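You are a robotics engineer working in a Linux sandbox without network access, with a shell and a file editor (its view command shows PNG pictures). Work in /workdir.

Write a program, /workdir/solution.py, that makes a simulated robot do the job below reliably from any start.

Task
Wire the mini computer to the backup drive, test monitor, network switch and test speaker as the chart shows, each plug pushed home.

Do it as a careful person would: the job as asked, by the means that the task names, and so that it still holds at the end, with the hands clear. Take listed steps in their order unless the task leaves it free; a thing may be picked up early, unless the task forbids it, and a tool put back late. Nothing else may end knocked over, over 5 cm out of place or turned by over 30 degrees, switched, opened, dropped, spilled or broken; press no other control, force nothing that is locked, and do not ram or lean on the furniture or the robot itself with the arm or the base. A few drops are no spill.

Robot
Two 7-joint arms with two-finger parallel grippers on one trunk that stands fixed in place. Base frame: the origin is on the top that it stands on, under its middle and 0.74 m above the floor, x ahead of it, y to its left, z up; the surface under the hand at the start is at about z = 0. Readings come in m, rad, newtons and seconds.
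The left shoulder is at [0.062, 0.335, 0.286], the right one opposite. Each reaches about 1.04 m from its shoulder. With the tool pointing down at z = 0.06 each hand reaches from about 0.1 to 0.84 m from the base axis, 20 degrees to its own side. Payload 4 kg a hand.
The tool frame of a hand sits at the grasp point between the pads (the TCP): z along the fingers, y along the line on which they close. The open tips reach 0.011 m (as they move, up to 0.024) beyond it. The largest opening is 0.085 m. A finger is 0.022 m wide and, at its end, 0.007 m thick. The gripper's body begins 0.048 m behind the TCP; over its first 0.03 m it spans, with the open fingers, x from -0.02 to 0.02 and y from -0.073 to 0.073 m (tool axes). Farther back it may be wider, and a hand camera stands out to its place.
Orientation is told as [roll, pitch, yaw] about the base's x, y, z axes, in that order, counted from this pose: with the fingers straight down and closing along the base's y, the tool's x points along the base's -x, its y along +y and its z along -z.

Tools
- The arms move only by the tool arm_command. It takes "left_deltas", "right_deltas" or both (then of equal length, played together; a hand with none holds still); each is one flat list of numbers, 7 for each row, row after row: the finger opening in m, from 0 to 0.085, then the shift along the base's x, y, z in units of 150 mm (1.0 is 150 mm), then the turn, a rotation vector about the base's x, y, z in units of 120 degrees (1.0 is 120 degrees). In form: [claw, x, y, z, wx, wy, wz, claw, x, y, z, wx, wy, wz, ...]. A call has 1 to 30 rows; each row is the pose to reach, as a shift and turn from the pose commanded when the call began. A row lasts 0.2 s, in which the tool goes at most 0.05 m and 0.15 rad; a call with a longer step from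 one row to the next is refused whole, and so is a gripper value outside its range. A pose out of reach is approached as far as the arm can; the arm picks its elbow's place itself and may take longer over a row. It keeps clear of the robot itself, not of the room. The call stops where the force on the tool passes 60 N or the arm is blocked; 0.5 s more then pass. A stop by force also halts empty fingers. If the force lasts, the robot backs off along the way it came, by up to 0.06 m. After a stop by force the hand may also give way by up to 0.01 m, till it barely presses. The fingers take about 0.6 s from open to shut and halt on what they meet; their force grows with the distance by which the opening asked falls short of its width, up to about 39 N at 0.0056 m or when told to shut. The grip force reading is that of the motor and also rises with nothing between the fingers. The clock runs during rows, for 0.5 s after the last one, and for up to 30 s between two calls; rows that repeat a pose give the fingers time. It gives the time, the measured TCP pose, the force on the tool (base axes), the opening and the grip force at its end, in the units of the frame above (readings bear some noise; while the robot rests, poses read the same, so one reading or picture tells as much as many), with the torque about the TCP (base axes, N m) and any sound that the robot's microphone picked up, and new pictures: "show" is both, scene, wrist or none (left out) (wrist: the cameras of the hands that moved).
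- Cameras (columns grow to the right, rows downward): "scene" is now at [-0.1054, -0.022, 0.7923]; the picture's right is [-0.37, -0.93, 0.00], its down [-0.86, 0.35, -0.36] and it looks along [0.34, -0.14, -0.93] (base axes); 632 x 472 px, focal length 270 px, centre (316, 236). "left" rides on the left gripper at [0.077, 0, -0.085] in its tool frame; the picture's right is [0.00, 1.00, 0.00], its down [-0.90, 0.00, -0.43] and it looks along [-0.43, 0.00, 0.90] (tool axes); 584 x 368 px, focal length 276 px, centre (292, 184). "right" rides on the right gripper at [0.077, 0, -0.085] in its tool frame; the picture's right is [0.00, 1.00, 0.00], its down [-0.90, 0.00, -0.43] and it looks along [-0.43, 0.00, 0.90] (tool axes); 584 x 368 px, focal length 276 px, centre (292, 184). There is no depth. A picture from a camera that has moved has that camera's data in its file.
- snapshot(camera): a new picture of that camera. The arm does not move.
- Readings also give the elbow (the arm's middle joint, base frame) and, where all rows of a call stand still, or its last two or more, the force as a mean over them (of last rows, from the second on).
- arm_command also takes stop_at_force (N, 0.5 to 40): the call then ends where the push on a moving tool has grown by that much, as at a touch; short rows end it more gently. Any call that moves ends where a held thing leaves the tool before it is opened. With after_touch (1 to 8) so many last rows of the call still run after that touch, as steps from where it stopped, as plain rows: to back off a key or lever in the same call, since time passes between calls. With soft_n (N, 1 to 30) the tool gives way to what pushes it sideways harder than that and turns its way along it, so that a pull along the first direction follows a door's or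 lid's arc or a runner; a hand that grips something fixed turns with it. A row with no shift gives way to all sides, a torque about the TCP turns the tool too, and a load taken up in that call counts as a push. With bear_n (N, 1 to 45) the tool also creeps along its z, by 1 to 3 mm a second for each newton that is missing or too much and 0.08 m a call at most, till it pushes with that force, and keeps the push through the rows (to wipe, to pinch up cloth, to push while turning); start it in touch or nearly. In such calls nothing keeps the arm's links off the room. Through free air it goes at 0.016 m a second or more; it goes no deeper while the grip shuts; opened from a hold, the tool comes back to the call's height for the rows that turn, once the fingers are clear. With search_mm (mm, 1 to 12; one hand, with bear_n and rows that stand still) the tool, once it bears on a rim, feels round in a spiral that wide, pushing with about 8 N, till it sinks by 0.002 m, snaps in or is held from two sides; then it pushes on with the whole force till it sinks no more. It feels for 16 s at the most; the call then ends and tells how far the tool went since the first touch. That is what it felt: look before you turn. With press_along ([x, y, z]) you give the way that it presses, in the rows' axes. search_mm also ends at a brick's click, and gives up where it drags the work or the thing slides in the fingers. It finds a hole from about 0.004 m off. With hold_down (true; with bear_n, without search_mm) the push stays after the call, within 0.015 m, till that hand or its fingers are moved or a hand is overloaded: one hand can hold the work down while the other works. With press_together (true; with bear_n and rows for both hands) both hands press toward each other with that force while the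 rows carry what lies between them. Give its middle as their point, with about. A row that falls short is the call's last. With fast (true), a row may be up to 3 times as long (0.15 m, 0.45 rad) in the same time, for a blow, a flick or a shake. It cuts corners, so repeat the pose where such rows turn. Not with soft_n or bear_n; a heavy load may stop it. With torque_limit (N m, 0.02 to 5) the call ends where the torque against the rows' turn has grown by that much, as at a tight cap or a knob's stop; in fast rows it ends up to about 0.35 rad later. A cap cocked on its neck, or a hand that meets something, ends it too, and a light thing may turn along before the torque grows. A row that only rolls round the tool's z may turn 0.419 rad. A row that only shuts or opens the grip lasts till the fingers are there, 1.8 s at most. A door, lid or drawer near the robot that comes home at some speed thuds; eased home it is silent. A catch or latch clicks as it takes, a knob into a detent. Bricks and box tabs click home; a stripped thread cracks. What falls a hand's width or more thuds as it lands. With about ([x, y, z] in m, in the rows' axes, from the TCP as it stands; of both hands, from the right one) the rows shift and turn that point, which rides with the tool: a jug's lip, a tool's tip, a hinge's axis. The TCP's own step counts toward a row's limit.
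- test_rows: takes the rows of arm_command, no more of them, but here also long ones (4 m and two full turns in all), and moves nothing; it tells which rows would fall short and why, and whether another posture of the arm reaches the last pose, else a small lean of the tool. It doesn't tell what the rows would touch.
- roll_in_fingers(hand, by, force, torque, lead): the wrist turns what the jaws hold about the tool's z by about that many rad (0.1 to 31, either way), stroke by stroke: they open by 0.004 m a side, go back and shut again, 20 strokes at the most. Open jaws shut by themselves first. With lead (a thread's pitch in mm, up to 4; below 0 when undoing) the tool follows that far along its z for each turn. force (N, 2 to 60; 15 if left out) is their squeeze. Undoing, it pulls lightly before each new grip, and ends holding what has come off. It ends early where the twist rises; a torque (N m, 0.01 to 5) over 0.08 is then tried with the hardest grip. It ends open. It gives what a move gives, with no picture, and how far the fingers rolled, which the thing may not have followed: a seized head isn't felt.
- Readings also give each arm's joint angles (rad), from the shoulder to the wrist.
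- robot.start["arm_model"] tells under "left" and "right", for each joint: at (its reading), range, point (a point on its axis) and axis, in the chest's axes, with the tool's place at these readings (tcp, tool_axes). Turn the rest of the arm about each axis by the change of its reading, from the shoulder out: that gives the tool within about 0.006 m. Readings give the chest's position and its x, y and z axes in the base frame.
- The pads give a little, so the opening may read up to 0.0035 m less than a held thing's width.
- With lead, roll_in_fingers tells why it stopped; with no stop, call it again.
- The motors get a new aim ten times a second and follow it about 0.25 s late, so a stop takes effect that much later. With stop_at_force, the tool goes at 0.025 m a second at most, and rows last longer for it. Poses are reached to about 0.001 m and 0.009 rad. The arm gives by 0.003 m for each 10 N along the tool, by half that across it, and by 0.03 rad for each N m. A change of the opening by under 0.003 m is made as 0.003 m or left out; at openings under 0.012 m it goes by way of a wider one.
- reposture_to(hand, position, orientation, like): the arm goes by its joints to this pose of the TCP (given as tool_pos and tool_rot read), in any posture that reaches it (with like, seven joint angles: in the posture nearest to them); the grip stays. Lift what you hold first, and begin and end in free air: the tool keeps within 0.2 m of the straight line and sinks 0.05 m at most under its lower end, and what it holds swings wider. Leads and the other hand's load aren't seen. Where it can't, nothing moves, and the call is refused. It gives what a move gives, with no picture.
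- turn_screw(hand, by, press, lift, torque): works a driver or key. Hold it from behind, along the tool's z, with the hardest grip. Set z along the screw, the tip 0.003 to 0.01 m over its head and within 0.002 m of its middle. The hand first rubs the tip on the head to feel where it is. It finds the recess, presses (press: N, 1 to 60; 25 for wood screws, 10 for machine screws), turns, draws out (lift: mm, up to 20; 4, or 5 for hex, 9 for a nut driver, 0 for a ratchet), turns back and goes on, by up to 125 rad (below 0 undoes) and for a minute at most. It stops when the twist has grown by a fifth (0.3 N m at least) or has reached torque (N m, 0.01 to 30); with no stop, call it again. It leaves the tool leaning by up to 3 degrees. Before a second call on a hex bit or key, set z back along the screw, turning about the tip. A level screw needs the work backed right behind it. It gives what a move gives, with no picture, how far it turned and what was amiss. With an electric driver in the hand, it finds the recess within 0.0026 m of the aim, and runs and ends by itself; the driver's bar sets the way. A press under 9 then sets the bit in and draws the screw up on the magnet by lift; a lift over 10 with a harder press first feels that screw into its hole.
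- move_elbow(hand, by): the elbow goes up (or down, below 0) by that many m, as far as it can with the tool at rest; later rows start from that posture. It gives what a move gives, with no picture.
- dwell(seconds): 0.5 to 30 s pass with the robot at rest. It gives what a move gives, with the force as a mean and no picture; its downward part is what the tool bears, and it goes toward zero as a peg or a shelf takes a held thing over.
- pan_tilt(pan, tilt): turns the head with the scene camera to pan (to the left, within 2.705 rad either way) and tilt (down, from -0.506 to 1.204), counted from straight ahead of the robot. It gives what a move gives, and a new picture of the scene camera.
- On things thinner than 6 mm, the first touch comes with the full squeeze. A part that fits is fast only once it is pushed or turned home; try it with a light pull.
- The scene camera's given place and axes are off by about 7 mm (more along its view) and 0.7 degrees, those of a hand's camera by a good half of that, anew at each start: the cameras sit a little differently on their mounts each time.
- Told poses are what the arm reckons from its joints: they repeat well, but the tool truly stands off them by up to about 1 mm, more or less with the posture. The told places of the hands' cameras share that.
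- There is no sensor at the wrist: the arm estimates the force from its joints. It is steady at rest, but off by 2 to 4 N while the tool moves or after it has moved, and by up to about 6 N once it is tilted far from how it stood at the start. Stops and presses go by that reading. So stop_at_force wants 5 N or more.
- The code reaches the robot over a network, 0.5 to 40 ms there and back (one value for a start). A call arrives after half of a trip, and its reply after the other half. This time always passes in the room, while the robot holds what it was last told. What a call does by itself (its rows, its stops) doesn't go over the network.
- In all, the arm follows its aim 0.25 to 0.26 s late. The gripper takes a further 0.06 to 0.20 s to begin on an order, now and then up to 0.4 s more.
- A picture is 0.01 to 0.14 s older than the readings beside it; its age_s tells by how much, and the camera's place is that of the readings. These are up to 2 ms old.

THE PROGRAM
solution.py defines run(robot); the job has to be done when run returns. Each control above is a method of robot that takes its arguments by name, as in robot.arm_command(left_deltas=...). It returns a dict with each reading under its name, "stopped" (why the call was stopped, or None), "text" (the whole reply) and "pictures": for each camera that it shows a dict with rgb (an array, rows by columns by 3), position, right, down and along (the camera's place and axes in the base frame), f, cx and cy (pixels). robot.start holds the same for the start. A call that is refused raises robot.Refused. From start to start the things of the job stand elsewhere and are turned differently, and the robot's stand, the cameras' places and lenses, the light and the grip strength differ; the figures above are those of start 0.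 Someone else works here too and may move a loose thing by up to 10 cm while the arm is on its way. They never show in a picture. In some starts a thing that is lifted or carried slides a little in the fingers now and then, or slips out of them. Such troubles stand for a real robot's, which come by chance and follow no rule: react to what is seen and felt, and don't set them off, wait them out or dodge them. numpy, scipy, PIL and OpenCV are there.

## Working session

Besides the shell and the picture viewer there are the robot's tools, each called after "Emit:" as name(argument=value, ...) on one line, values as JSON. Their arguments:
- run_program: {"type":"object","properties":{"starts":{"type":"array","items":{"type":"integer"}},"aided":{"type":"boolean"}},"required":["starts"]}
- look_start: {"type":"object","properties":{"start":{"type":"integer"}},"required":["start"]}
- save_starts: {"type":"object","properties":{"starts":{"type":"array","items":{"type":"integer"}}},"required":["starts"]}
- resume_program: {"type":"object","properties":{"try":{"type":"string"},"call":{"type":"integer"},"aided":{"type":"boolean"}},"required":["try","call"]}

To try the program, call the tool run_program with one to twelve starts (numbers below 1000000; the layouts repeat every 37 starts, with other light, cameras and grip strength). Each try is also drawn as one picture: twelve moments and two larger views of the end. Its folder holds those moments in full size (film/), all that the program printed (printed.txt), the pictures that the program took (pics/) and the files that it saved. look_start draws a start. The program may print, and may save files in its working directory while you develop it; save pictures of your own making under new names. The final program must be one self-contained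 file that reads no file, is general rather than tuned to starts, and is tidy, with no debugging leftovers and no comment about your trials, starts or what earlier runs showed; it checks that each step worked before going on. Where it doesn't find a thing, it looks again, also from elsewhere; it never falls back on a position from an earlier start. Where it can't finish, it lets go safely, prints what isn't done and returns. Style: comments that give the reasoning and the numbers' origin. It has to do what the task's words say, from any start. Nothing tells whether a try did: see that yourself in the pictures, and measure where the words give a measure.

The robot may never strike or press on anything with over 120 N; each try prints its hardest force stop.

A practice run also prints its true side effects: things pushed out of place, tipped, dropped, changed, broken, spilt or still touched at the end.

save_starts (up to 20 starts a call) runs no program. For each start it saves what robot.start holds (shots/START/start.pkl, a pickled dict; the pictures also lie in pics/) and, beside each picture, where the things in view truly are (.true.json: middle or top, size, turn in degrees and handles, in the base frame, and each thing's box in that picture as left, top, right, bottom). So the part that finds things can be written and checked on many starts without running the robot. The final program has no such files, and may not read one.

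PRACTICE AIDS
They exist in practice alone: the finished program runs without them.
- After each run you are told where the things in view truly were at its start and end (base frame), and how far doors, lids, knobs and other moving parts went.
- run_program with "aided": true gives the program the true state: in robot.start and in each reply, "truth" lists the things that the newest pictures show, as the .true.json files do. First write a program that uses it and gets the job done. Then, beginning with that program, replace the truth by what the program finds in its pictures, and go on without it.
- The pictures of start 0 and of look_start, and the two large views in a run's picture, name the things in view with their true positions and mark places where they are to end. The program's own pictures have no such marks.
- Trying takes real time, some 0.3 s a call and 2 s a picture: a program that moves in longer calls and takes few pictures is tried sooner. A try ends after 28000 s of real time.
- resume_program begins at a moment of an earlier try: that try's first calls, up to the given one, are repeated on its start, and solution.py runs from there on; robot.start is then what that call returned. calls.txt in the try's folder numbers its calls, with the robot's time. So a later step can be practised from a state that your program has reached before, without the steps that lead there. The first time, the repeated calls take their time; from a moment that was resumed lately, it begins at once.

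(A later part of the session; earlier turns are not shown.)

```bash
cd /workdir && cat src/50*.py src/60*.py src/70*.py
```

```text
# ---------------------------------------------------------------- the plugs
PIVOT = pose(-0.004)    # a held plug's front stays at its height while a cable lifts its rear or weighs it down


def body_corners(colour):
    lead = LEADS[colour]
    return box((-BODY, 0), (-lead.width / 2, lead.width / 2), (-lead.height / 2, lead.height / 2))


def colour_maps(view):
    """For each lead, how much each pixel has its colour, from 0 to 1."""
    soft = blur(view.rgb, 0.6)
    # Nearly all that is in sight is grey, which tells the camera's colour cast.
    cast = np.median((soft / (soft.mean(2, keepdims=True) + 1))[view.grey > np.median(view.grey)], axis=0)
    red, green, blue = np.moveaxis(soft / cast, 2, 0)
    brightest = np.maximum.reduce([red, green, blue]) + 8
    # White shows only against the table next to it, which lies in the same shadow.
    table = cv2.medianBlur(np.where(view.free > 0, view.grey, np.median(view.grey)).astype(np.uint8), 91)
    strengths = {"red": ((red - green - np.abs(green - blue)) / brightest, 0.4),
                 "yellow": ((np.minimum(red, green) - blue) / brightest, 0.35),
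                 "green": ((green - np.maximum(red, blue)) / brightest, 0.3),
                 "white": (np.minimum.reduce([red, green, blue]) / (table + 5.0) - 1, 0.25)}
    # Scaled to the strongest pixel near by, but to no less than a weak plug, an edge lies at 0.5.
    return {colour: (view.free * np.clip(strength / np.maximum(
        0.9 * cv2.dilate(strength, np.ones((9, 9))), weak), 0, 1)).astype(np.float32)
        for colour, (strength, weak) in strengths.items()}


def root_corners():
    """The cone, 8 mm thick at the body and 5 mm at its end, in which the cable leaves a plug."""
    turns = np.linspace(0, 2 * np.pi, 8, endpoint=False)
    return np.array([(x, radius * np.cos(turn), radius * np.sin(turn))
                     for x, radius in ((-BODY, 0.004), (-BODY - 0.012, 0.0025)) for turn in turns])


def beyond_outline(corners, pixels):
    """How far pixels lie outside the convex outline round these corners; below 0 inside it."""
    outline = cv2.convexHull(corners.astype(np.float32))[:, 0]
    sides = np.roll(outline, -1, axis=0) - outline
    normals = sides[:, ::-1] * [1, -1] / np.linalg.norm(sides, axis=1)[:, None]
    return (pixels @ normals.T - (outline * normals).sum(1)).max(-1)


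def plug_match(view, share, colour, frame):
    """How well a patch of colour fills a plug's outline there and stops at it: 1 at best."""
    corners = body_corners(colour)
    if colour == "white":      # only its top is lighter than the table
        corners = corners[corners[:, 2] > 0]
    body, root = view.pixels(place(frame, corners)), view.pixels(place(frame, root_corners()))
    low, high = np.r_[body, root].min(0).astype(int) - 6, np.r_[body, root].max(0).astype(int) + 7
    grid = np.dstack(np.meshgrid(np.arange(low[0], high[0]), np.arange(low[1], high[1])))
    outside = np.minimum(beyond_outline(body, grid), beyond_outline(root, grid))
    inner = np.clip(0.5 - outside / 1.5, 0, 1)
    around = np.clip(5 - outside, 0, 1) - inner
    # Where the rim is out of sight, the patch may well go on.
    seen = sample(share, grid)
    spilt = seen + 1 - sample(view.free, grid)
    return (seen * inner).sum() / inner.sum() - (spilt * around).sum() / around.sum()


def fit_lying(view, share, colour, frame):
    """Refines the pose of a plug that lies on the table; gives the pose and the match."""
    def moved(values):
        return frame @ pose(values[0] / 1000 - BODY / 2, values[1] / 1000, yaw=values[2]) @ pose(BODY / 2)

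    values, cost = minimize(lambda v: -plug_match(view, share, colour, moved(v)), [1.5, 1.5, 5], 0.1)
    return moved(values), -cost


@functools.lru_cache(None)
def body_from_above(colour, yaw):
    """Weights on a 1 mm grid: for a plug's body, against what is round it."""
    rows, columns = np.mgrid[-24:25, -24:25] * 0.001
    along, across, _ = np.moveaxis(place(pose(yaw=-yaw), np.dstack([columns, rows, 0 * rows])), 2, 0)
    outside = np.maximum(np.abs(along) - BODY / 2, np.abs(across) - LEADS[colour].width / 2)
    body, around = outside < 0, (outside > 0.001) & (outside < 0.006)
    return (body / body.sum() - around / around.sum()).astype(np.float32)


def table_map(view, image, middle, z, reach):
    """A square of the level plane at height z on a 1 mm grid; columns go along x, rows along y."""
    return view.flatten(image, middle, (-reach / 1000, -reach / 1000, z - middle[2, 3]),
                        (0.001, 0, 0), (0, 0.001, 0), (2 * reach + 1, 2 * reach + 1))


def cable_behind(view, share, frame):
    """How much of the first 25 mm behind a plug has its colour: that tells its rear from its tip."""
    spots = box(-BODY - np.linspace(0.004, 0.025, 8), np.linspace(-0.005, 0.005, 11), [0]).reshape(8, 11, 3)
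    return sample(share, view.pixels(place(frame, spots))).max(1).mean()


def find_plugs(view, share, colour, around, reach):
    """The plugs of a colour that lie within reach (mm) of a place, as (pose, match), best first."""
    z = LEADS[colour].height / 2
    middle = pose(*around[:2, 3], z)
    flat = table_map(view, share, middle, 2 * z if colour == "white" else z, reach + 36)
    thick = blur(flat, 4)[36:-36, 36:-36]      # bodies stay strong in it, cables fade
    found = []
    while thick.max() > 0.55 and len(found) < 12:
        row, column = np.unravel_index(thick.argmax(), thick.shape)
        cv2.circle(thick, (int(column), int(row)), 16, 0, -1)
        patch = flat[row:row + 73, column:column + 73]
        yaws = range(-90, 90, 10)
        scores = np.array([cv2.matchTemplate(patch, body_from_above(colour, yaw), cv2.TM_CCORR) for yaw in yaws])
        turn, dy, dx = np.unravel_index(scores.argmax(), scores.shape)
        guess = middle @ pose((column + dx - 12 - reach) / 1000, (row + dy - 12 - reach) / 1000,
                              yaw=yaws[turn]) @ pose(BODY / 2)
        ends = [fit_lying(view, share, colour, end) for end in (guess, guess @ pose(-BODY, yaw=180))]
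        found.append(max(ends, key=lambda fit: fit[1] + 0.2 * cable_behind(view, share, fit[0])))
    plugs = []
    for frame, match in sorted(found, key=lambda item: -item[1]):
        centre = frame @ pose(-BODY / 2)
        if all(distance(centre, other @ pose(-BODY / 2)) > 0.012 for other, _ in plugs):
            plugs.append((frame, match))
    return plugs


def slide_in_fingers(view, colour, held):
    """How far a plug between the fingers lies ahead of its supposed pose in the tool frame, and how it is pitched.

    Three edges show: the body's upper front and lower rear edges as changes of
    colour, the latter only beside the cable, and the upper rear edge as a glint.
    """
    lead = LEADS[colour]
    slope = np.gradient(np.log(blur(view.rgb, 0.7) + 40), axis=0)     # towards the tip
    tint, light = slope @ np.float32(lead.tint), slope.mean(2)
    # A white rear in shadow passes for the table and would seem raised; but that lead lies lowest.
    shifts, leans = np.arange(-0.02, 0.014, 0.00025), np.arange(-5 if colour == "white" else -24, 24.1, 0.5)
    turns = [pitched(PIVOT, lean) for lean in leans]

    def along_edge(image, x, side, across):
        edge = box([x], np.multiply(across, lead.width), [side * lead.height / 2])
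        points = np.array([place(turn, edge) for turn in turns])[:, None] + np.outer(shifts, [1, 0, 0])[:, None]
        strength = sample(image, view.pixels(place(view.tool @ held, points))).mean(2)
        return ndimage.gaussian_filter1d(np.clip(strength, 0, None), 2, axis=1)

    # The glint may be lost on either of its sides, and the lower edge of white altogether.
    middle, beside = np.linspace(-0.3, 0.3, 7), [-0.42, -0.38, -0.34, 0.34, 0.38, 0.42]
    glint = along_edge(-light, -BODY, 1, middle) + along_edge(light, -BODY - 0.0012, 1, middle)
    rear = along_edge(tint, -BODY + 0.0006, -1, beside) + 0.03 * (colour == "white")
    match = np.cbrt(along_edge(-tint, 0, 1, middle) * np.clip(glint + 0.015, 0, 0.1) * rear)
    if match.max() < 0.03:      # a plug gives 0.055 or more
        raise Setback("the plug does not show between the fingers")
    match /= 1 + (leans[:, None] / 45) ** 2 + (shifts / 0.025) ** 2     # small slides are the likelier
    # Seen from far behind, shift and pitch look much alike, so the shift is that of a level plug.
    return shifts[match[leans == 0].argmax()], leans[match.max(1).argmax()]


# ----------------------------------------------------- moving about the bench
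SAFE_HEIGHT = 0.27   # the monitor is 0.2 high, and a change of posture may sink by 0.05
CARRY_HEIGHT = 0.075  # at this height the fingertips, or a carried plug, pass over plugs that are in their sockets
TOUCH = 14           # N: low moves stop at this, well above the 6 N by which the reading may err
SOFT_TOUCH = 8       # N: for moves that may be repeated, should that error end them early
# With a wall to its left, the left arm waits high enough for the right one to work under it.
PARKED = {"left": pose(0.48, 0.28, 0.62, lean=45) @ pose(yaw=35) @ DOWN,
          "right": pose(0.12, -0.85, 0.42, yaw=-45) @ DOWN}


@functools.lru_cache(None)
def robot_around(side):
    """Points along the middle of what a working hand must keep off: the bases, the head's post, the parked arm."""
    other = "right" if side == "left" else "left"
    shoulder, elbows, wrist = arm_points(other, PARKED[other])
    lines = [((x, y, 0), (x, y, top)) for x, y, top in ((0.06, 0.33, 0.29), (0.06, -0.33, 0.29), (-0.02, 0, 0.8))]
    lines += itertools.pairwise([shoulder, elbows[len(elbows) // 2], wrist, PARKED[other][:3, 3]])
    return spatial.KDTree(np.concatenate([np.linspace(a, b, 30) for a, b in lines]))


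def way_down(hand, tool):
    """From safe height, nearer to the arm's own side where it reaches well, down to a pose."""
    top = at_height(tool, max(SAFE_HEIGHT, tool[2, 3]))
    top[:2, 3] += 0.3 * ([0.32, 0.15 * MIRROR[hand.side]] - top[:2, 3])
    return [top, at_height(tool, max(0.16, tool[2, 3])), tool]


def cheapest(options, cost):
    """The (cost, option) with the least sum of its own penalty and cost(option); infinite if none will do."""
    best = np.inf, None
    for penalty, option in sorted(options, key=first):
        if penalty >= best[0]:
            break
        total = penalty + cost(option)
        if total < best[0]:
            best = total, option
    return best


class Bench:
    """The two hands, of which one works while the other stands aside, and the devices found."""

    def __init__(self, robot):
        self.robot = robot
        self.hands = [Hand(robot, side) for side in MIRROR]
        self.devices = {}       # their poses by name
        self.seated = set()     # the ends whose plugs are in their sockets
        self.home = set()       # those of them that are pushed home
        self.parked = set()

    def socket(self, end):
        return self.devices[end.device] @ pose(0, DEVICES[end.device].sockets[end.label].left, SOCKET_HEIGHT)

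    def solids(self):
        """What stands in a hand's way, as a frame on the table with front, back, width and top."""
        for name, frame in self.devices.items():
            for solid in DEVICES[name].boxes:
                yield frame, *solid
        for end in self.home:
            yield at_height(self.socket(end), 0), -BODY - 0.012, 0, LEADS[end.colour].width, SOCKET_HEIGHT + 0.007

    def in_solid(self, points, margin):
        for frame, front, back, width, top in self.solids():
            x, y, z = place(inv(frame), points).T
            if np.any((x > front - margin) & (x < back) & (np.abs(y) < width / 2 + margin) & (z < top + margin)):
                return True
        return False

    def collides(self, hand, stops, opening):
        outside = hull(opening)
        points = np.concatenate([place(tool, outside) for tool in through(stops, 0.03, 0.2)])
        if self.in_solid(points, 0.001):
            return True
        gaps, _ = robot_around(hand.side).query(points, distance_upper_bound=0.065)     # its parts' radius is 0.05
        return gaps.min() < np.inf

    def can_stand(self, hand, tool, opening):
        return spare_reach(hand.side, tool) > 0 and not self.collides(hand, [tool], opening)

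    def cost(self, hand, stops, opening, in_touch=()):
        """How awkward it is to come down to the first stop and go on through the others."""
        stops = way_down(hand, stops[0]) + stops[1:]
        cost = route(hand, stops + list(in_touch))[0]
        if cost == np.inf or self.collides(hand, stops, opening):
            return np.inf
        return cost + 0.2 * (hand in self.parked)

    def rise(self, hand):
        """Lifts a hand above the devices: only there may its arm swing into another posture.

        A cable that has caught on a finger would tip its device over with some 10 N. It drops
        off once the hand, kept low, has gone back and to the side on which the cable goes on.
        """
        if hand.told[2, 3] > SAFE_HEIGHT - 0.02:
            return
        low = at_height(hand.told, max(hand.told[2, 3], CARRY_HEIGHT))
        guard = {"stop_at_force": SOFT_TOUCH} if low[2, 3] < 0.1 else {}
        for back, outward in ((0, 0), (0.07, 0.08), (0.07, -0.08)):
            aside = pose(-back, outward * MIRROR[hand.side]) @ low
            hand.move(low, aside, *way_down(hand, aside)[1::-1], **guard)
            if hand.told[2, 3] > SAFE_HEIGHT - 0.02:
                return
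            hand.move(low, stop_at_force=TOUCH)
        raise Setback(f"the {hand.side} arm cannot rise")

    def park(self, hand):
        if hand not in self.parked:
            self.rise(hand)
            hand.reposture(PARKED[hand.side], route(hand, [PARKED[hand.side]])[1])
            self.parked.add(hand)

    def bring(self, hand, stops, opening):
        """Brings an empty hand to the first stop, in a posture that suits the others too, and looks."""
        for other in self.hands:
            if other is not hand:
                self.park(other)
        self.parked.discard(hand)
        self.rise(hand)
        down = way_down(hand, stops[0])
        hand.reposture(down[0], route(hand, down + stops[1:])[1])
        hand.go(down[1], opening=opening)
        hand.go(down[2], rest=2, look=True, stop_at_force=TOUCH)
        return View(hand)

    def look_at(self, target, lean, depth):
        """A view with the target in its middle, that far from an open hand's camera."""
        middle = pose(*CAMERA_PLACE + depth * CAMERA_AXIS)
        options = [((less / 12) ** 2 + (roll / 20) ** 2,
                    (hand, [target @ pose(lean=lean - less, roll=roll) @ DOWN @ inv(middle)], OPEN))
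                   for hand in self.hands for less in (0, 10, 20, 30) for roll in (0, -15, 15, -30, 30)]
        _, best = cheapest(options, lambda option: self.cost(*option))
        if best is None:
            raise Setback("no hand can look there")
        return self.bring(*best)

    def calibrate(self, hand):
        """Measures the camera's mount, with the hand leant back so that only the table is behind its pads."""
        views = []
        for x, y in itertools.product((0.24, 0.21, 0.27), (0.06, 0.10, 0.14)):
            tool = pose(x, y * MIRROR[hand.side], 0.09, lean=-25) @ DOWN
            if views:
                hand.go(tool, rest=2, look=True)
            views.append(View(hand) if views else self.bring(hand, [tool], OPEN))
            hand.mount = fit_mount(views) if len(views) > 1 else None
            if hand.mount is not None:
                return
        raise Setback(f"the {hand.side} camera does not show the pads clearly")


# ----------------------------------------------------------- ways to hold a plug
TOW_HEIGHT = 0.02       # a towed cable stays low, so that its plug slides out from under what hangs over it
HOVER = 0.06            # from this far above its grip a hand sees a plug clear of its fingers
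APPROACH = 0.015        # from this far before the socket, it shows between the fingers
ON_CABLE = 0.055        # this far behind a body's front, the pads have the bare cable between them


def on_socket(frame):
    """Whether a plug's pose is at the height of the sockets rather than on the table."""
    return frame[2, 3] > SOCKET_HEIGHT / 2


class Grip(collections.namedtuple("Grip", "hand colour lean back clearance gap")):
    """The pads' middle is back from the body's front; the fingertips keep a clearance to the table
    and come down a gap away from the body."""

    @property
    def tool(self):
        """The tool's pose in the plug's frame."""
        lean = np.radians(self.lean)
        # The fingertips are 22 mm wide, with corners rounded by 4 mm.
        below_axis = LEADS[self.colour].height / 2 - self.clearance - 0.007 * abs(np.sin(lean))
        return pose(-self.back, lean=self.lean) @ DOWN @ pose(z=below_axis / np.cos(lean) - FINGERTIP)

    @property
    def opening(self):
        return LEADS[self.colour].width + 2 * self.gap

    def crowding(self, plug, covered):
        """How many cables' worth of the covered table points (1 mm apart) lie in the fingers' way."""
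        x, y, _ = place(inv(plug), covered).T
        swept = (np.abs(x + self.back) < 0.013) & (np.abs(y) < self.opening / 2 + 0.009)
        # High fingertips pass over cables that lie on the table, but not over hanging ones or over plugs.
        return swept.sum() / 50 * (0.3 if self.clearance > 0.004 else 1) + 2 * np.any(covered[swept, 2] > CABLE)


def grips(hand, colour, start, target, by_cable):
    """The grips worth trying on a way, each with a penalty for how far it is from the best one."""
    if by_cable:
        choices = range(-40, 41, 10), (ON_CABLE,), (0.001,)
    elif on_socket(start) or on_socket(target):
        # The pads stay behind the body's front, and reach as far below its axis as they can.
        choices = range(-10, 31, 5), (0.020, 0.025, 0.015), (-0.003 if on_socket(start) else 0.001,)
    else:
        choices = range(-40, 41, 10), (0.015, 0.024, 0.006), (0.001, 0.0052)
    for lean, back, clearance, gap in itertools.product(*choices, (0.007, 0.0035)):
        penalty = ((lean - 7) / 22) ** 2 + 0.3 * (back != choices[1][0]) + 0.5 * (clearance > 0.001)
        yield penalty + 0.3 * (gap < 0.007), Grip(hand, colour, lean, back, clearance, gap)


class Leg(collections.namedtuple("Leg", "grip start target detour")):
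    """A plug's way from one pose to another in one grip; the detour keeps it off the devices."""

    @property
    def way(self):
        """The plug's stops: it leaves backwards, as it may touch a device, and enters a socket straight."""
        last = [self.target]
        if on_socket(self.target):
            if on_socket(self.start):
                return [self.start, self.target]
            last.insert(0, self.target @ pose(-LEADS[self.grip.colour].tip - APPROACH))
        height = CARRY_HEIGHT if self.grip.back < BODY else TOW_HEIGHT
        high = [at_height(pose(-0.012) @ self.start, height), at_height(last[0], height)]
        if self.detour:
            high[1:1] = [pose(-self.detour) @ frame for frame in high]
        return [self.start, *high, *last]


def tool_stops(legs):
    """The tool's stops from above the plug to the end of the last leg."""
    stops = [frame @ leg.grip.tool for leg in legs for frame in leg.way]
    return [pose(z=HOVER) @ stops[0], *stops]
```

```bash
cd /workdir && cat src/80*.py src/82*.py
```

```text
# ------------------------------------------------------------ finding things
FOUND_FRONT = 0.45      # a front matches by 0.6 or more, other print by 0.3 at most
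FOUND_PLUG = 0.55       # a plug in full sight matches by 0.65 or more, a bend of cable by 0.4
TABLE, TABLE_REACH = pose(0.25, -0.08), 600     # the square (mm) of table that is mapped


class Lookout(Bench):
    """Keeps track of the devices, the loose plugs and the cables."""

    def __init__(self, robot):
        super().__init__(robot)
        self.ends = []
        self.loose = {colour: [] for colour in LEADS}
        self.cover = {colour: np.zeros((2 * TABLE_REACH + 1,) * 2, bool) for colour in LEADS}   # where leads lie

    def hide_seated(self, view):
        for end in self.seated:
            view.hide(place(self.socket(end), np.r_[body_corners(end.colour), root_corners()]))

    def without_leads(self, view):
        """The view with seated plugs and coloured cables left out, to match a front in."""
        shares = colour_maps(view)
        coloured = np.maximum.reduce([shares["red"], shares["yellow"], shares["green"]]) > 0.4
        view = copy.copy(view)
        view.free = view.free * ~ndimage.binary_dilation(coloured, iterations=2)
        self.hide_seated(view)
        return view

    def hide_devices(self, view):
        """Leaves the devices and their plugs out of a view, to find loose plugs in."""
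        for name, frame in self.devices.items():
            for front, back, width, top in DEVICES[name].boxes:
                view.hide(place(frame, box((front - 0.002, back + 0.1), (-width / 2 - 0.004, width / 2 + 0.004),
                                           (0, top + 0.003))))
        self.hide_seated(view)

    def find_devices(self, names):
        """Looks along the row until these fronts are found; later rounds look from elsewhere."""
        rounds = [(0.37, 20, 0.26, (0.22, 0.0, -0.2, -0.42)), (0.33, 10, 0.3, (-0.5, -0.3, -0.1, 0.1, 0.3)),
                  (0.42, 25, 0.3, (0.35, 0.15, -0.05, -0.25, -0.45))]
        matches = dict.fromkeys(names, 0)
        for x, lean, depth, ys in rounds:
            for y in ys:
                unsure = [name for name in names if matches[name] < 0.6]
                if not unsure:
                    return
                with contextlib.suppress(Setback):
                    view = self.without_leads(self.look_at(pose(x, y, 0.03), lean, depth))
                    for name in unsure:
                        frame, match, share = search_front(view, name, pose(x, y), 0.08, 0.2, 18)
                        if match > FOUND_FRONT and share > 0.5 and match * share > matches[name]:
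                            self.devices[name], matches[name] = frame, match * share
            if all(matches.values()):
                return
        raise Setback("not found: " + ", ".join(name for name in names if not matches[name]))

    def survey(self, name):
        """Measures a device's pose from close by; looks for it anew if it is gone from there."""
        for lean in (20, 10, 25):
            view = self.look_at(self.devices[name] @ pose(-0.01, 0, 0.03), lean, 0.22)
            frame, match, share = search_front(self.without_leads(view), name, self.devices[name], 0.015, 0.02, 9)
            if match > FOUND_FRONT and share > 0.25:
                self.devices[name] = frame
                return view
            self.find_devices([name])
        raise Setback(f"the {name}'s front cannot be made out")

    def read_chart(self):
        """Reads the chart behind the computer. The leads' kinds leave three things open:
        which USB socket, which audio socket and which port of the switch."""
        for left, depth in itertools.product((-0.045, 0.06, -0.15, 0.17, -0.26), (0.36, 0.44)):
            view = self.look_at(pose(*self.devices["computer"][:2, 3] + [0.25, left], 0.17), 35, depth)
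            usb, audio, port = (read_choice(view, "USB ", "12"), read_choice(view, "", ("OUT", "MIC")),
                                read_choice(view, "SWITCH: ", "1234"))
            if usb and audio and port:
                self.ends = [End("computer", "USB " + usb), End("drive", "USB"),
                             End("computer", "VIDEO"), End("monitor", "VIDEO"),
                             End("computer", "LAN"), End("switch", port),
                             End("computer", audio), End("speaker", "IN")]
                return
        raise Setback("the chart cannot be read")

    def gap(self, view, end):
        """How far a plug stands out of its socket, or infinity if there is none in it."""
        share = colour_maps(view)[end.colour]
        gaps = np.arange(-0.002, LEADS[end.colour].tip, 0.00025)
        matches = [plug_match(view, share, end.colour, self.socket(end) @ pose(-gap)) for gap in gaps]
        # Before a dark front a colour spreads by a pixel and a half; white fades into a light one.
        seeming = -0.0005 if end.colour == "white" else 0.0013 * (DEVICES[end.device].ink > 0)
        return gaps[np.argmax(matches)] + seeming if max(matches) > 0.3 else np.inf

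    def on_table(self, frame):
        """Whether a place lies before the row of devices, rather than on the next table."""
        ys = [device[1, 3] for device in self.devices.values()]
        return min(ys) - 0.18 < frame[1, 3] < max(ys) + 0.2

    def missing(self, colour):
        return 2 - sum(end.colour == colour for end in self.seated)

    def scan(self, target, lean=-15, least=FOUND_PLUG):
        """Looks down on a place and notes the loose plugs and the cables round it."""
        view = self.look_at(at_height(target, 0), lean, 0.27)
        self.hide_devices(view)
        shares = colour_maps(view)
        sight = table_map(view, view.free, TABLE, 0.004, TABLE_REACH) > 0.9
        for colour, share in shares.items():
            self.cover[colour][sight] = table_map(view, share, TABLE, 0.004, TABLE_REACH)[sight] > 0.6
            found = [frame for frame, match in find_plugs(view, share, colour, target, 170)
                     if match > least and self.on_table(frame)]
            unseen = [frame for frame in self.loose[colour]
                      if all(distance(frame, new) > 0.025 for new in found) and distance(frame, target) > 0.1]
            self.loose[colour] = (found + unseen)[:self.missing(colour)]

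    def covered(self, colours):
        """The table points, 1 mm apart, on which these leads lie."""
        rows, columns = np.nonzero(np.any([self.cover[colour] for colour in colours], axis=0))
        return np.c_[columns - TABLE_REACH, rows - TABLE_REACH, 0 * rows] / 1000 + TABLE[:3, 3]

    def sweep(self, colours):
        """Looks all over the table, from several sides, until the loose plugs of these colours are known."""
        ys = [device[1, 3] for device in self.devices.values()]
        rounds = [(0.29, -15, FOUND_PLUG), (0.33, 10, FOUND_PLUG), (0.18, -25, FOUND_PLUG), (0.28, -5, 0.42)]
        for number, (x, lean, least) in enumerate(rounds):
            for y in np.linspace(min(ys) + 0.03, max(ys) - 0.03, 4 + number % 2)[::1 if number % 2 == 0 else -1]:
                if all(len(self.loose[colour]) == self.missing(colour) for colour in colours):
                    return
                with contextlib.suppress(Setback):
                    self.scan(pose(x, y), lean, least)
        if any(len(self.loose[colour]) < self.missing(colour) for colour in colours):
            raise Setback("a plug is nowhere to be seen")

    def plug_for(self, end):
        """Of a lead's loose plugs, the left one goes to the left socket."""
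        ends = sorted((other for other in self.ends if other.colour == end.colour and other not in self.seated),
                      key=lambda other: self.socket(other)[1, 3])
        return sorted(self.loose[end.colour], key=lambda frame: frame[1, 3])[ends.index(end)]

    def locate(self, end):
        """The plug for an end, freshly seen from straight above."""
        for _ in range(3):
            self.sweep([end.colour])
            expected = self.plug_for(end)
            self.scan(pose(*(expected @ pose(-BODY / 2))[:2, 3]))
            self.sweep([end.colour])
            if distance(self.plug_for(end), expected) < 0.04:
                break
        return self.plug_for(end)


# ------------------------------------------------------------------ planning
class Loop:
    """The U that a lead makes between two poses of its plugs, seen from above."""

    def __init__(self, colour, near, far):
        back = pose(-LEADS[colour].depth)
        self.corners = np.array([near, near @ back, far @ back, far])[:, :2, 3]
        self.cable = np.concatenate([np.linspace(a, b, 30) for a, b in itertools.pairwise(self.corners)])
        self.hangs = on_socket(near)

    def hinders(self, plug):
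        """How much it is in the way to another plug, from 0 to 1."""
        points = place(plug, box((0.005, -BODY / 2, -BODY - 0.005), [0], [0]))[:, :2]
        gaps = spatial.distance.cdist(points, self.cable).min(1)
        if self.hangs:      # then it also traps what lies within it
            gaps[beyond_outline(self.corners, points) < 0] /= 2
        return np.interp(gaps.min(), [0.018, 0.036], [1, 0])     # the open fingers reach 0.027 to each side


def cables_by(plug, covered, reach=0.016):
    """How many cables' worth of covered points lie this close to a body's axis: they may pass under it and tilt it.

    The plug's metal tip is left out, as it passes for white.
    """
    x, y, _ = place(inv(plug), covered).T
    return np.sum((x > -BODY - 0.006) & (x < -0.003) & (np.abs(y) < reach)) / 60


def footprint(colour, plug):
    """Points 3 mm apart on the top of a plug, with its tip."""
    lead = LEADS[colour]
    across = np.linspace(-lead.width / 2, lead.width / 2, 6)
    return place(plug, box(np.arange(-BODY, lead.tip, 0.003), across, [lead.height / 2]))


class Planner(Lookout):
    """Chooses the next plug, and the hand, the grips and the way for it."""

    def __init__(self, robot):
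        super().__init__(robot)
        self.failed = collections.defaultdict(list)     # for each end, the plans that came to nothing
        self.left_at = collections.defaultdict(list)    # and the spots where its plug was left for the next try
        self.known = {}         # what has been worked out for the plan in the making

    def other_end(self, end):
        return next(other for other in self.ends if other.colour == end.colour and other != end)

    def where(self, end):
        """The pose of an end's plug; its socket stands in for one that has been lost from sight."""
        if end in self.seated or len(self.loose[end.colour]) < self.missing(end.colour):
            return self.socket(end)
        return self.plug_for(end)

    def lead_with(self, end, plug):
        """An end's lead as it would lie with its plug there."""
        return Loop(end.colour, plug, self.where(self.other_end(end)))

    def in_way(self, end):
        """The ends of other leads whose loose plugs would come under this end's cable or leave
        the fingers no room, or whose cable lies across its plug; the nearest comes first."""
        if end in self.seated:
            return []
        plug, loop = self.where(end), self.lead_with(end, self.socket(end))
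        narrow = Grip(None, end.colour, 0, 0.02, 0.001, 0.0035)
        others = [other for other in self.ends if other.colour != end.colour and other not in self.seated]
        return sorted((other for other in others if loop.hinders(self.where(other)) > 0.4
                       or narrow.crowding(plug, footprint(other.colour, self.where(other))) > 0
                       or cables_by(plug, self.covered([other.colour]), 0.003) > 0.25),
                      key=lambda other: distance(self.where(other), plug))

    def next_end(self, waiting):
        """The leads are finished in their order. But while something is in the way of the next end, the
        yellow lead may go into the computer, which makes room on the crowded table before it.

        The green one may not: it would hang right beside the red plug, which is easily dragged under it.
        """
        early = [end for end in waiting if end == ("computer", "LAN")]
        return next((end for end in waiting[:1] + early if not self.in_way(end)), waiting[0])

    def trapped(self, end, plug):
        """Whether a lead that is plugged in hangs over a plug, or over its cable a body's length behind it.

        Lifted from there, the plug would wind that cable round itself or a finger. A crossing
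        counts 0.5 or more and a glint half of that; in case of a mistake, this is heeded for five tries only.
        """
        plugged = {other.colour for other in self.seated} - {end.colour}
        above = sum(cables_by(part, self.covered([colour]), LEADS[end.colour].width / 2)
                    for colour in plugged for part in (plug, plug @ pose(-BODY)))
        return above > 0.4 and not on_socket(plug) and len(self.failed[end]) + len(self.left_at[end]) < 5

    def around(self, colour, plug):
        """The covered table points round a loose plug, without those of the plug itself and its root."""
        own = self.covered([colour])
        aside = np.abs(place(inv(plug), own)[:, 1]) > LEADS[colour].width / 2 + 0.002
        plugs = [footprint(kind, other) for kind in LEADS for other in self.loose[kind] if other is not plug]
        points = np.concatenate([own[aside], self.covered(set(LEADS) - {colour}), *plugs])
        return points[np.linalg.norm(points - plug[:3, 3], axis=1) < 0.09]

    def fits(self, grip, plug):
        """Whether a hand can stand at a plug's pose at all: a quick test before whole ways are tried."""
        key = grip.hand, grip.lean, grip.back, plug.tobytes()
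            self.known[key] = self.can_stand(grip.hand, plug @ grip.tool, LEADS[grip.colour].width)

    def way_cost(self, legs):
        for leg in legs:
            aloft = through([frame for frame in leg.way if frame[2, 3] == CARRY_HEIGHT], 0.01)
            if aloft and self.in_solid([place(frame, [LEADS[leg.grip.colour].tip, 0, 0]) for frame in aloft], 0.005):
                return np.inf
        return self.cost(legs[0].grip.hand, tool_stops(legs), legs[0].grip.opening)

    def best_leg(self, end, hand, start, targets, covered=np.empty((0, 3)), onward=(), by_cable=False):
        """The cheapest leg to one of the (penalty, target), with its cost and that of the legs that follow."""
        options = []
        for penalty, grip in grips(hand, end.colour, start, targets[0][1], by_cable):
            if not self.fits(grip, start):
                continue
            # What has failed counts against a grip, so that the next try differs.
            penalty += 4 * grip.crowding(start, covered) + sum(
                (legs[0].grip.back == grip.back) + 0.5 * (legs[0].grip.gap == grip.gap)
                + 0.5 * (legs[0].grip.lean == grip.lean) for legs in self.failed[end] if not on_socket(targets[0][1]))
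            options += [(penalty + extra + 10 * detour, Leg(grip, start, target, detour))
                        for extra, target in targets for detour in (0, 0.04) if self.fits(grip, target)]
        costs = {}

        def cost(leg):
            key = leg.grip.lean, leg.grip.back, id(leg.target), leg.detour    # the rest hardly changes the reach
            if key not in costs:
                costs[key] = self.way_cost([leg, *onward])
            return costs[key]

        return cheapest(options, cost)

    def spots(self, end, plug):
        """Places to set a plug down on that do not stretch its lead, with a penalty for each."""
        colour, socket = end.colour, self.socket(end)
        anchor = self.socket(self.other_end(end))
        # A lead is about 0.1 m longer than its sockets are apart; half of that may be used.
        span, tied = distance(anchor, socket), self.other_end(end) in self.seated
        cables = self.covered(set(LEADS) - {colour})
        plugs = [other for kind in LEADS for other in self.loose[kind] if other is not plug]
        for x, y, yaw in itertools.product(np.arange(-0.2, -0.049, 0.025), np.arange(-0.18, 0.181, 0.02),
                                           (0, -30, 30, -60, 60)):
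            spot = pose(*socket[:2, 3] + [x, y], LEADS[colour].height / 2, yaw=yaw)
            stretch = tied * (distance(spot @ pose(-BODY), anchor @ pose(-BODY)) - span)
            if (self.on_table(spot) and stretch < 0.05
                    and not self.in_solid(place(spot, [[0.015, 0, 0], [-BODY, 0, 0]]), 0.012)):
                # Other plugs may yet be dragged by some centimetres.
                near = sum(np.interp(distance(spot, other), [0.03, 0.045, 0.08], [5, 1, 0]) for other in plugs)
                tried = sum(distance(spot, legs[0].target) < 0.03 for legs in self.failed[end])
                spring = 40 * max(-stretch - 0.015, 0) + (yaw / 60) ** 2 * (1 + tied)    # a bent lead pushes back
                yield (5 * (distance(spot, plug) + distance(spot, socket)) + spring
                       + 3 * cables_by(spot, cables) + 2 * near + 2 * tried), spot

    def shift(self, end, plug):
        """The cost and the leg that leave a plug clear of the other leads, now and as they are plugged in."""
        others = [other for other in self.ends if other.colour != end.colour]
        loops = [self.lead_with(other, self.socket(other)) for other in others if other.device == "computer"]
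        loops += [Loop(other.colour, self.socket(other), self.socket(self.other_end(other)))
                  for other in others if other.device == "computer"]
        victims = [self.where(other) for other in others if other not in self.seated]
        spots = []
        for penalty, spot in self.spots(end, plug):
            own = self.lead_with(end, spot)
            trouble = sum(loop.hinders(spot) for loop in loops) + sum(map(own.hinders, victims))
            trouble += sum(distance(spot, old) < 0.02 for old in [plug, *self.left_at[end]])    # no use there
            spots.append((penalty + 4 * trouble, spot))
        spots, covered = sorted(spots, key=first), self.around(end.colour, plug)
        by_body = (self.best_leg(end, hand, plug, spots[:12], covered) for hand in self.hands if spots)
        by_cable = () if on_socket(plug) else self.tows(end, plug, spots)
        for ways in (by_cable, by_body) if self.trapped(end, plug) else (by_body, by_cable):
            cost, leg = min(ways, key=first, default=(np.inf, None))
            if leg:
                break
        return cost, leg

    def tows(self, end, plug, spots):
        """The (cost, leg) that draw a plug by its cable to one of the spots well behind it.

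        The cable is followed from the plug in steps of 12 mm, and held as if the plug were right ahead.
        """
        pulls = [(penalty, pose(*(spot - plug)[:2, 3])) for penalty, spot in spots if (inv(plug) @ spot)[0, 3] < -0.05]
        points, frame = self.covered([end.colour]), plug @ pose(-BODY - 0.012)
        for step in range(12):
            x, y, _ = place(inv(frame), points).T
            onward = (np.abs(np.hypot(x, y) - 0.012) < 0.003) & (x < -0.007)
            if not (pulls and onward.any()):
                return
            x, y = x[onward].mean(), y[onward].mean()
            frame = frame @ pose(x, y, yaw=np.degrees(np.arctan2(-y, -x)))
            start = frame @ pose(yaw=180 * (frame[0, 0] < 0)) @ pose(ON_CABLE)
            targets = [(penalty + 0.3 * step, pull @ start) for penalty, pull in pulls[:8]]
            for hand in self.hands:
                yield self.best_leg(end, hand, start, targets, self.around(end.colour, start), by_cable=True)

    def staged(self, end, plug, spot, sockets, covered):
        """The (cost, legs) that set a plug down at a spot and grip it anew, or leave it there for the other hand."""
        # Once let go, a plug springs back from a turn, and some way from a shift too. So leaving it
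        # helps only a body's length from where it lies, and from where it has been left in vain.
        may_stay = abs(heading(inv(plug) @ spot)) < 25 and all(
            distance(spot, old) > BODY for old in [plug, *self.left_at[end]])
        for hand, other in itertools.permutations(self.hands):
            onward_cost, onward = self.best_leg(end, hand, spot, sockets)
            if onward is None:
                continue
            cost, leg = self.best_leg(end, hand, plug, [(0, spot)], covered, [onward])
            sprung = pose(y=-0.03 * MIRROR[hand.side]) @ spot
            if leg is not None:
                yield 1 + cost + onward_cost / 2, [leg, onward]
            elif may_stay and self.best_leg(end, hand, sprung, sockets)[1]:
                cost, leg = self.best_leg(end, other, plug, [(0, spot)], covered)
                yield 3 + cost + onward_cost, [leg]

    def plan(self, end, plug):
        """The legs that take a plug to its socket, or at least to a better place.

        One leg does where the plug lies flat and an arm can push it home in the grip that it picks it up with.
        """
        self.known.clear()
        # The audio plug is round, so the hand may lean sideways about it.
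        rolls = (0, -15, 15, -30, 30, 40) if end.colour == "green" else (0,)
        sockets = [((roll / 20) ** 2, self.socket(end) @ pose(roll=roll)) for roll in rolls]
        if on_socket(plug):
            ways = [self.best_leg(end, hand, socket @ inv(self.socket(end)) @ plug, [(penalty, socket)])
                    for hand in self.hands for penalty, socket in sockets]
            return best_of([(cost, [leg]) for cost, leg in ways])
        if self.trapped(end, plug) and (leg := self.shift(end, plug)[1]):
            return [leg]
        covered = self.around(end.colour, plug)
        doubt = 2 * len(self.failed[end]) + 3 * cables_by(plug, self.covered(set(LEADS) - {end.colour}))
        ways = [self.best_leg(end, hand, plug, sockets, covered) for hand in self.hands]
        plans = [(cost + doubt, [leg]) for cost, leg in ways]
        for penalty, spot in sorted(self.spots(end, plug), key=first)[:200]:
            if penalty + 2 > min(map(first, plans)) or len(plans) > 14:
                break
            plans += [(penalty + cost, legs) for cost, legs in self.staged(end, plug, spot, sockets, covered)]
        if min(map(first, plans)) > 9:      # the fingers have little room there
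            cost, leg = self.shift(end, plug)
            plans.append((cost + 5, [leg]))
        return best_of(plans)


def best_of(plans):
    """The legs of the cheapest of these (cost, legs)."""
    cost, legs = min(plans, key=first)
    if cost == np.inf:
        raise Setback("no arm can take the plug there")
    return legs
```

```bash
cd /workdir && cat src/84*.py
```

```text
# ------------------------------------------------------------------ the work
FIRM_PUSH = 50          # N: a plug takes 45 at most, and a call is stopped at 60
FLUSH = 0.0008          # by this much a plug that is home may seem to stand out
LATCHED = 0.0018        # one that has not passed its catch stands out by 3 mm or more
# Aims at a socket, left and up: its mouth forgives 1.3 mm sideways, 1.2 mm too low and 3 mm too high.
AIMS = [(0, 0.0007), (0.0018, 0.0007), (-0.0018, 0.0007), (0, 0.0035), (0, -0.002)]


class Wiring(Planner):
    """Takes the plugs to their sockets."""

    def __init__(self, robot):
        super().__init__(robot)
        self.backed = {}        # the poses in which devices stood against the rail
        self.tipped = collections.Counter()     # how often each end's plug has seemed pitched in the fingers
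        self.pushed = collections.Counter()     # how often it has been gripped anew in its socket

    def shove(self, name, sideways):
        """Pushes a device's front with shut fingers, going that far to the left for each step ahead.

        Tells whether it met the rail. Does nothing where no hand has room.
        """
        middle = pose(*self.devices[name][:2, 3], 0.02)     # below the sockets, above the loose leads
        options = []
        for hand, lean, roll in itertools.product(self.hands, (15, 22, 29), (0, -15, 15, -30, 30)):
            tool = pose(lean=lean, roll=roll) @ DOWN @ pose(0.011, 0, -FINGERTIP)
            stops = [middle @ pose(x, x * sideways, z) @ tool
                     for x, z in ((-0.02, 0.08), (-0.02, 0), (-0.007, 0), (0.06, 0))]
            options.append((((lean - 15) / 30) ** 2 + (roll / 20) ** 2, (hand, stops[:3], 0, stops[3:])))
        _, best = cheapest(options, lambda option: self.cost(*option))
        if best is None:
            return True
        hand, stops, _, far = best
        self.bring(hand, stops + far, 0)
        hand.go(*stops[1:], stop_at_force=TOUCH)
        at_rail = not hand.move(*far, step=0.004, stop_at_force=40)    # the computer slides at about 30 N
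        self.devices[name] = pose(*place(hand.at, [-0.011, 0, FINGERTIP])[:2])
        hand.move(pose(-0.02) @ hand.at)
        self.survey(name)
        return at_rail

    def back_up(self, name):
        """Sets a device flat against the rail behind it, which then takes the push of its plugs.

        One that touches with a corner would swing round under a plug and jam it. Its front
        has to go sideways by its depth times the skew, in the 24 mm that build up the push.
        """
        if any(end.device == name for end in self.seated) or (
                name in self.backed and distance(self.backed[name], self.devices[name]) < 0.002):
            return
        at_rail = False
        for _ in range(4):
            skew = np.radians(heading(self.devices[name]))
            if at_rail and abs(skew) < 0.025:
                break
            at_rail = self.shove(name, at_rail * 0.12 * skew / 0.024)
        self.backed[name] = self.devices[name]

    def grasp(self, grip, plug):
        """Lowers the open fingers round a plug and shuts them; gives its pose in the tool frame."""
        hand = grip.hand
        hand.go(plug @ grip.tool, step=0.01, rest=1, stop_at_force=TOUCH)
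        hand.move(opening=0, rest=4)
        if abs(hand.opening - (LEADS[grip.colour].width if grip.back < BODY else CABLE)) > 0.0015:
            if not on_socket(plug):     # let go a little higher, a plug on its side is rolled back by its cable
                hand.move(pose(z=0.015) @ hand.told, stop_at_force=TOUCH)
            raise Setback("the fingers did not shut on the plug alone")
        # Shutting, the pads bring the plug into line; lengthwise, in height and in pitch it stays put.
        offset = grip.tool @ inv(hand.at) @ plug
        return inv(grip.tool) @ pose(offset[0, 3], 0, offset[2, 3], lean=pitch(offset))

    def pick(self, legs):
        """Takes hold of the plug at the start of its legs, after a last look from just above."""
        grip, plug = legs[0].grip, legs[0].start
        view = self.bring(grip.hand, tool_stops(legs), grip.opening)
        if not on_socket(plug) and grip.back < BODY:    # from over its cable, the fingers hide it
            self.hide_devices(view)
            share = colour_maps(view)[grip.colour]
            plug, match = max((fit_lying(view, share, grip.colour, plug @ pose(x)) for x in (0, -0.004, 0.004)),
                              key=lambda fit: fit[1])
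            if match < 0.42 or distance(plug, legs[0].start) > 0.012:
                raise Setback("the plug is no longer where it was")
        grip.hand.go(pose(z=0.03) @ plug @ grip.tool, stop_at_force=TOUCH)
        return self.grasp(grip, plug)

    def carry(self, leg, held):
        """Takes a held plug to just before its socket, or down on to the table."""
        hand = leg.grip.hand
        way = [frame @ inv(held) for frame in leg._replace(start=hand.at @ held).way[1:]]
        hand.go(*way[:-1], step=0.02, rest=2, look=on_socket(leg.target), stop_at_force=TOUCH)
        for _ in range(2):
            if not on_socket(leg.target) and hand.at[2, 3] > way[-1][2, 3] + 0.006:
                hand.move(pose(z=0.0005) @ way[-1], step=0.01, stop_at_force=SOFT_TOUCH)

    def regrip(self, end, old, new, spot):
        """Changes the grip on a plug that has been set down, which lets it settle.

        Its stiff cable would turn it away, so the pads stay within 2 mm of it. A plug that has
        tipped before may be held askew by its cable even on the table: the hand then follows its pitch.
        """
        hand, colour = new.hand, new.colour
        hand.move(opening=LEADS[colour].width + 0.004, rest=3)
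        halfway = new._replace(lean=(old.lean + new.lean) / 2, back=(old.back + new.back) / 2, clearance=0.003)
        hand.go(spot @ halfway.tool, spot @ new.tool, step=0.005, rest=2, look=True, stop_at_force=TOUCH)
        shift, lean = slide_in_fingers(View(hand), colour, inv(hand.at) @ spot)
        rests_on = pose(-BODY * (lean > 0), 0, -LEADS[colour].height / 2)
        return self.grasp(new, spot @ pose(shift) @ pitched(rests_on, lean if self.tipped[end] else 0))

    def press(self, hand, held, socket, tip, aim):
        """Pushes a plug straight in till it snaps home or sticks; gives its tip's depth and which it was."""
        goal = np.array([max(-tip - 0.002, (inv(socket) @ hand.at @ held)[0, 3]), *aim, 0, 0, 0])
        hand.go(socket @ nudge(goal) @ inv(held), rest=1)
        unloaded = hand.force
        while True:
            # The arm gives by 0.6 mm a newton, so each step adds little more than 3 N.
            goal[0] += 0.002
            moved = hand.move(socket @ nudge(goal) @ inv(held))
            plug = inv(socket) @ hand.at @ held
            depth, force = tip + plug[0, 3], (hand.force - unloaded) @ socket[:3, :3]
            if "snap" in hand.reply["text"]:    # the catch takes up to 4 mm before the plug bottoms
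                hand.move(socket @ pose(0.003) @ nudge(goal) @ inv(held))
                return tip, "home"
            # Held up at the front it has missed; the first 2.5 mm of the socket take up to 20 N.
            limit = np.interp(depth, [0.0003, 0.0015, 0.003], [18, 30, FIRM_PUSH])
            if not moved or -force[0] > limit or depth > tip + 0.04:
                return depth, "stuck"
            # A plug that goes in stays within 2 mm of the aim; one that is askew is levered farther.
            if np.linalg.norm(plug[1:3, 3] - aim) > 0.004:
                return depth, "wedged"
            # Under load the hand sinks, drifts and tilts, which would jam the plug. So half of the
            # side force is given way to, at 2.3 N a millimetre, and most of the tilt is taken back.
            goal[1:3] += 0.5 * force[1:] / 2300
            goal[3:] -= 0.7 * turn_between(np.eye(4), plug)

    def aim(self, end, leg, held):
        """From just before a socket, measures it and the held plug afresh; gives both poses."""
        hand, lead, name = leg.grip.hand, LEADS[end.colour], end.device
        view = View(hand)
        shift, droop = slide_in_fingers(view, end.colour, held)
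        held = held @ pose(shift)
        if not 0.013 < leg.grip.back + (leg.grip.tool @ held)[0, 3] < 0.029:
            raise Setback("the plug has slid in the fingers")     # they would meet the device, or barely hold
        # A socket straightens a plug by 5 degrees; one that is 10 off wedges. First it gets a fresh
        # grip, then the hand makes up for the pitch, and then, as the light may mislead, it does not.
        if abs(droop) > 6:
            self.tipped[end] += 1
            level = held @ pitched(PIVOT, droop)
            tool = leg.target @ inv(level)
            if self.tipped[end] % 3 == 2 and self.can_stand(hand, tool, lead.width):
                held = level
            elif self.tipped[end] % 3:
                raise Setback("the plug has tipped in the fingers")
        view = self.without_leads(view)
        view.hide(place(hand.at @ held, box((-BODY - 0.06, lead.tip), (-lead.width / 2, lead.width / 2),
                                            (-lead.height / 2, lead.height / 2))))
        for side in (1, -1):    # far to the side, the camera's small errors shift the print by millimetres
            view.hide(place(self.socket(end), box([0], (side * 0.045, side * 0.25), (-0.04, 0.04))))
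        frame, match, _ = search_front(view, name, self.devices[name], 0.004, 0.004, 0,
                                       left=DEVICES[name].sockets[end.label].left, trust=0.03)
        if match < 0.4:
            raise Setback("the socket is no longer where it was")
        return frame @ inv(self.devices[name]) @ leg.target, held

    def insert(self, end, leg, held):
        """Feels for the socket's mouth and pushes the plug in; tells whether it snapped home."""
        hand, tip = leg.grip.hand, LEADS[end.colour].tip
        socket, held = self.aim(end, leg, held)
        for aim in AIMS:
            depth, outcome = self.press(hand, held, socket, tip, aim)
            if outcome == "wedged" and self.pull(hand, held):
                raise Setback("the plug went in askew")
            if depth > 0.0035:      # pulling at it now would drag a light device along
                return outcome == "home"
            hand.move(hand.at)
            hand.move(socket @ pose(-tip - APPROACH) @ inv(held), step=0.004, rest=1)
        raise Setback("the plug did not find its way in")

    def pull(self, hand, held):
        """Draws a wedged plug out and tells whether it came; a light device that follows is pushed back."""
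        hand.move(hand.at, rest=2)
        start, unloaded = hand.told, hand.force
        back = start @ held @ pose(-0.03) @ inv(held)      # the arm gives by half of that before it pulls with 25 N
        if hand.move(back, step=0.003, rest=3) and np.linalg.norm(hand.force - unloaded) < 8:
            return True
        hand.move(start, step=0.003)
        return False

    def follow(self, end, legs):
        """Takes a plug along its legs; tells whether it snapped home.

        After a setback it is laid back on the table rather than dropped.
        """
        hand, held = legs[0].grip.hand, self.pick(legs)
        if on_socket(legs[0].start):
            if on_socket(legs[0].target):
                return self.press(hand, held, legs[0].target, LEADS[end.colour].tip, (0, 0))[1] == "home"
            if not self.pull(hand, held):
                raise Setback("the plug does not come out")
            self.seated.discard(end)
        elif self.tipped[end] and len(legs) == 1 and on_socket(legs[0].target):
            held = self.regrip(end, legs[0].grip, legs[0].grip, hand.at @ held)
        for before, leg in zip([None, *legs], legs):
            if before:
                held = self.regrip(end, before.grip, leg.grip, leg.start)
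            try:
                self.carry(leg, held)
                if on_socket(leg.target):
                    return self.insert(end, leg, held)
            except Setback:
                if hand.opening > 0.001 and not on_socket(leg.start):
                    self.carry(leg._replace(target=leg.start), held)
                raise
        return False

    def take(self, end, plug, legs):
        """Follows a plan, lets go and notes where the plug now is; tells whether it snapped home."""
        hand, colour = legs[0].grip.hand, end.colour
        try:
            snapped = self.follow(end, legs)
        except Setback:
            self.failed[end].append(legs)
            raise
        finally:
            if hand.told_opening == 0:
                hand.move(hand.at, rest=2)      # opened under load, the hand would spring against the device
                hand.move(opening=max(LEADS[colour].width, hand.opening) + 0.008, rest=3)
        self.loose[colour] = [frame for frame in self.loose[colour] if frame is not plug]
        if on_socket(legs[-1].target):
            self.seated.add(end)
        else:
            self.loose[colour].append(legs[-1].target)
        return snapped

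    def set_aside(self, end, plug):
        """Lays an end's plug down out of the way of the other leads."""
        self.known.clear()
        cost, leg = self.shift(end, plug)
        self.take(end, plug, best_of([(cost, [leg])]))

    def make_room(self, end):
        self.set_aside(end, self.locate(end))

    def connect(self, end):
        """One try at an end.

        A plug that stuck half way is gripped anew, in line with its socket, and pushed on.
        If that has not helped either, it is wedged and has to come out.
        """
        gap = self.gap(self.survey(end.device), end)
        if gap < np.inf:
            self.seated.add(end)
            self.pushed[end] += 1
            plug = self.socket(end) @ pose(-gap)
            if self.pushed[end] % 2 == 0 and gap > 0.005:
                return self.set_aside(end, plug)
        else:
            self.seated.discard(end)
            self.attempt(self.back_up, end.device)
            plug = self.locate(end)
        legs = self.plan(end, plug)
        snapped = self.take(end, plug, legs)
        if end not in self.seated:
            self.left_at[end].append(legs[-1].target)
        elif snapped or self.looks_home(self.survey(end.device), end):
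            self.home.add(end)

    def looks_home(self, view, end):
        """A plug that seems to stand out a little has the benefit of the doubt once it has been pushed again."""
        return self.gap(view, end) < (LATCHED if self.pushed[end] else FLUSH)

    def check(self, name):
        """Looks whether a device's plugs are still home: a tug at a cable may have drawn one back."""
        ends = {end for end in self.home if end.device == name}
        self.home -= ends       # they count again only once they have been seen
        view = self.survey(name)
        self.home |= {end for end in ends if self.looks_home(view, end)}

    def attempt(self, step, *arguments):
        """Tells whether a step went through."""
        try:
            step(*arguments)
        except (Setback, self.robot.Refused) as trouble:
            print("Setback:", trouble)
            return False
        return True

    def prepare(self):
        steps = [(self.calibrate, hand) for hand in self.hands[::-1]]
        steps += [(self.find_devices, list(DEVICES)), (self.read_chart,)]
        return all(any(self.attempt(*step) for _ in range(2)) for step in steps)

    def wire(self):
        """Works in rounds: an end that gives trouble waits till the other leads are out of its way."""
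        self.attempt(self.survey, "computer")
        self.attempt(self.back_up, "computer")
        self.attempt(self.sweep, LEADS)
        tries, shifts = collections.Counter(), collections.Counter()
        for allowed in (4, 8, 12):
            while waiting := [end for end in self.ends if end not in self.home and tries[end] < allowed]:
                if sum(end.device == "computer" and end not in self.seated for end in self.ends) > 1:
                    for left in (-0.12, 0.12):      # moving one plug drags others about
                        self.attempt(self.scan, pose(-0.1, left) @ pose(*self.devices["computer"][:2, 3]))
                end = self.next_end(waiting)
                if obstacles := [other for other in self.in_way(end) if shifts[other] < 3]:
                    shifts[obstacles[0]] += 1
                    self.attempt(self.make_room, obstacles[0])
                else:
                    tries[end] += 1
                    self.attempt(self.connect, end)
            for name in DEVICES:
                self.attempt(self.check, name)
            if len(self.home) == len(self.ends):
                return


def run(robot):
    job = Wiring(robot)
    if job.prepare():
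        job.wire()
    for hand in job.hands:
        job.attempt(job.park, hand)
    undone = [f"{end.device} {end.label}" for end in job.ends if end not in job.home]
    if undone or not job.ends:
        print("Not done:", ", ".join(undone) or "no lead is plugged in")
    else:
        print("All plugs are home.")
```

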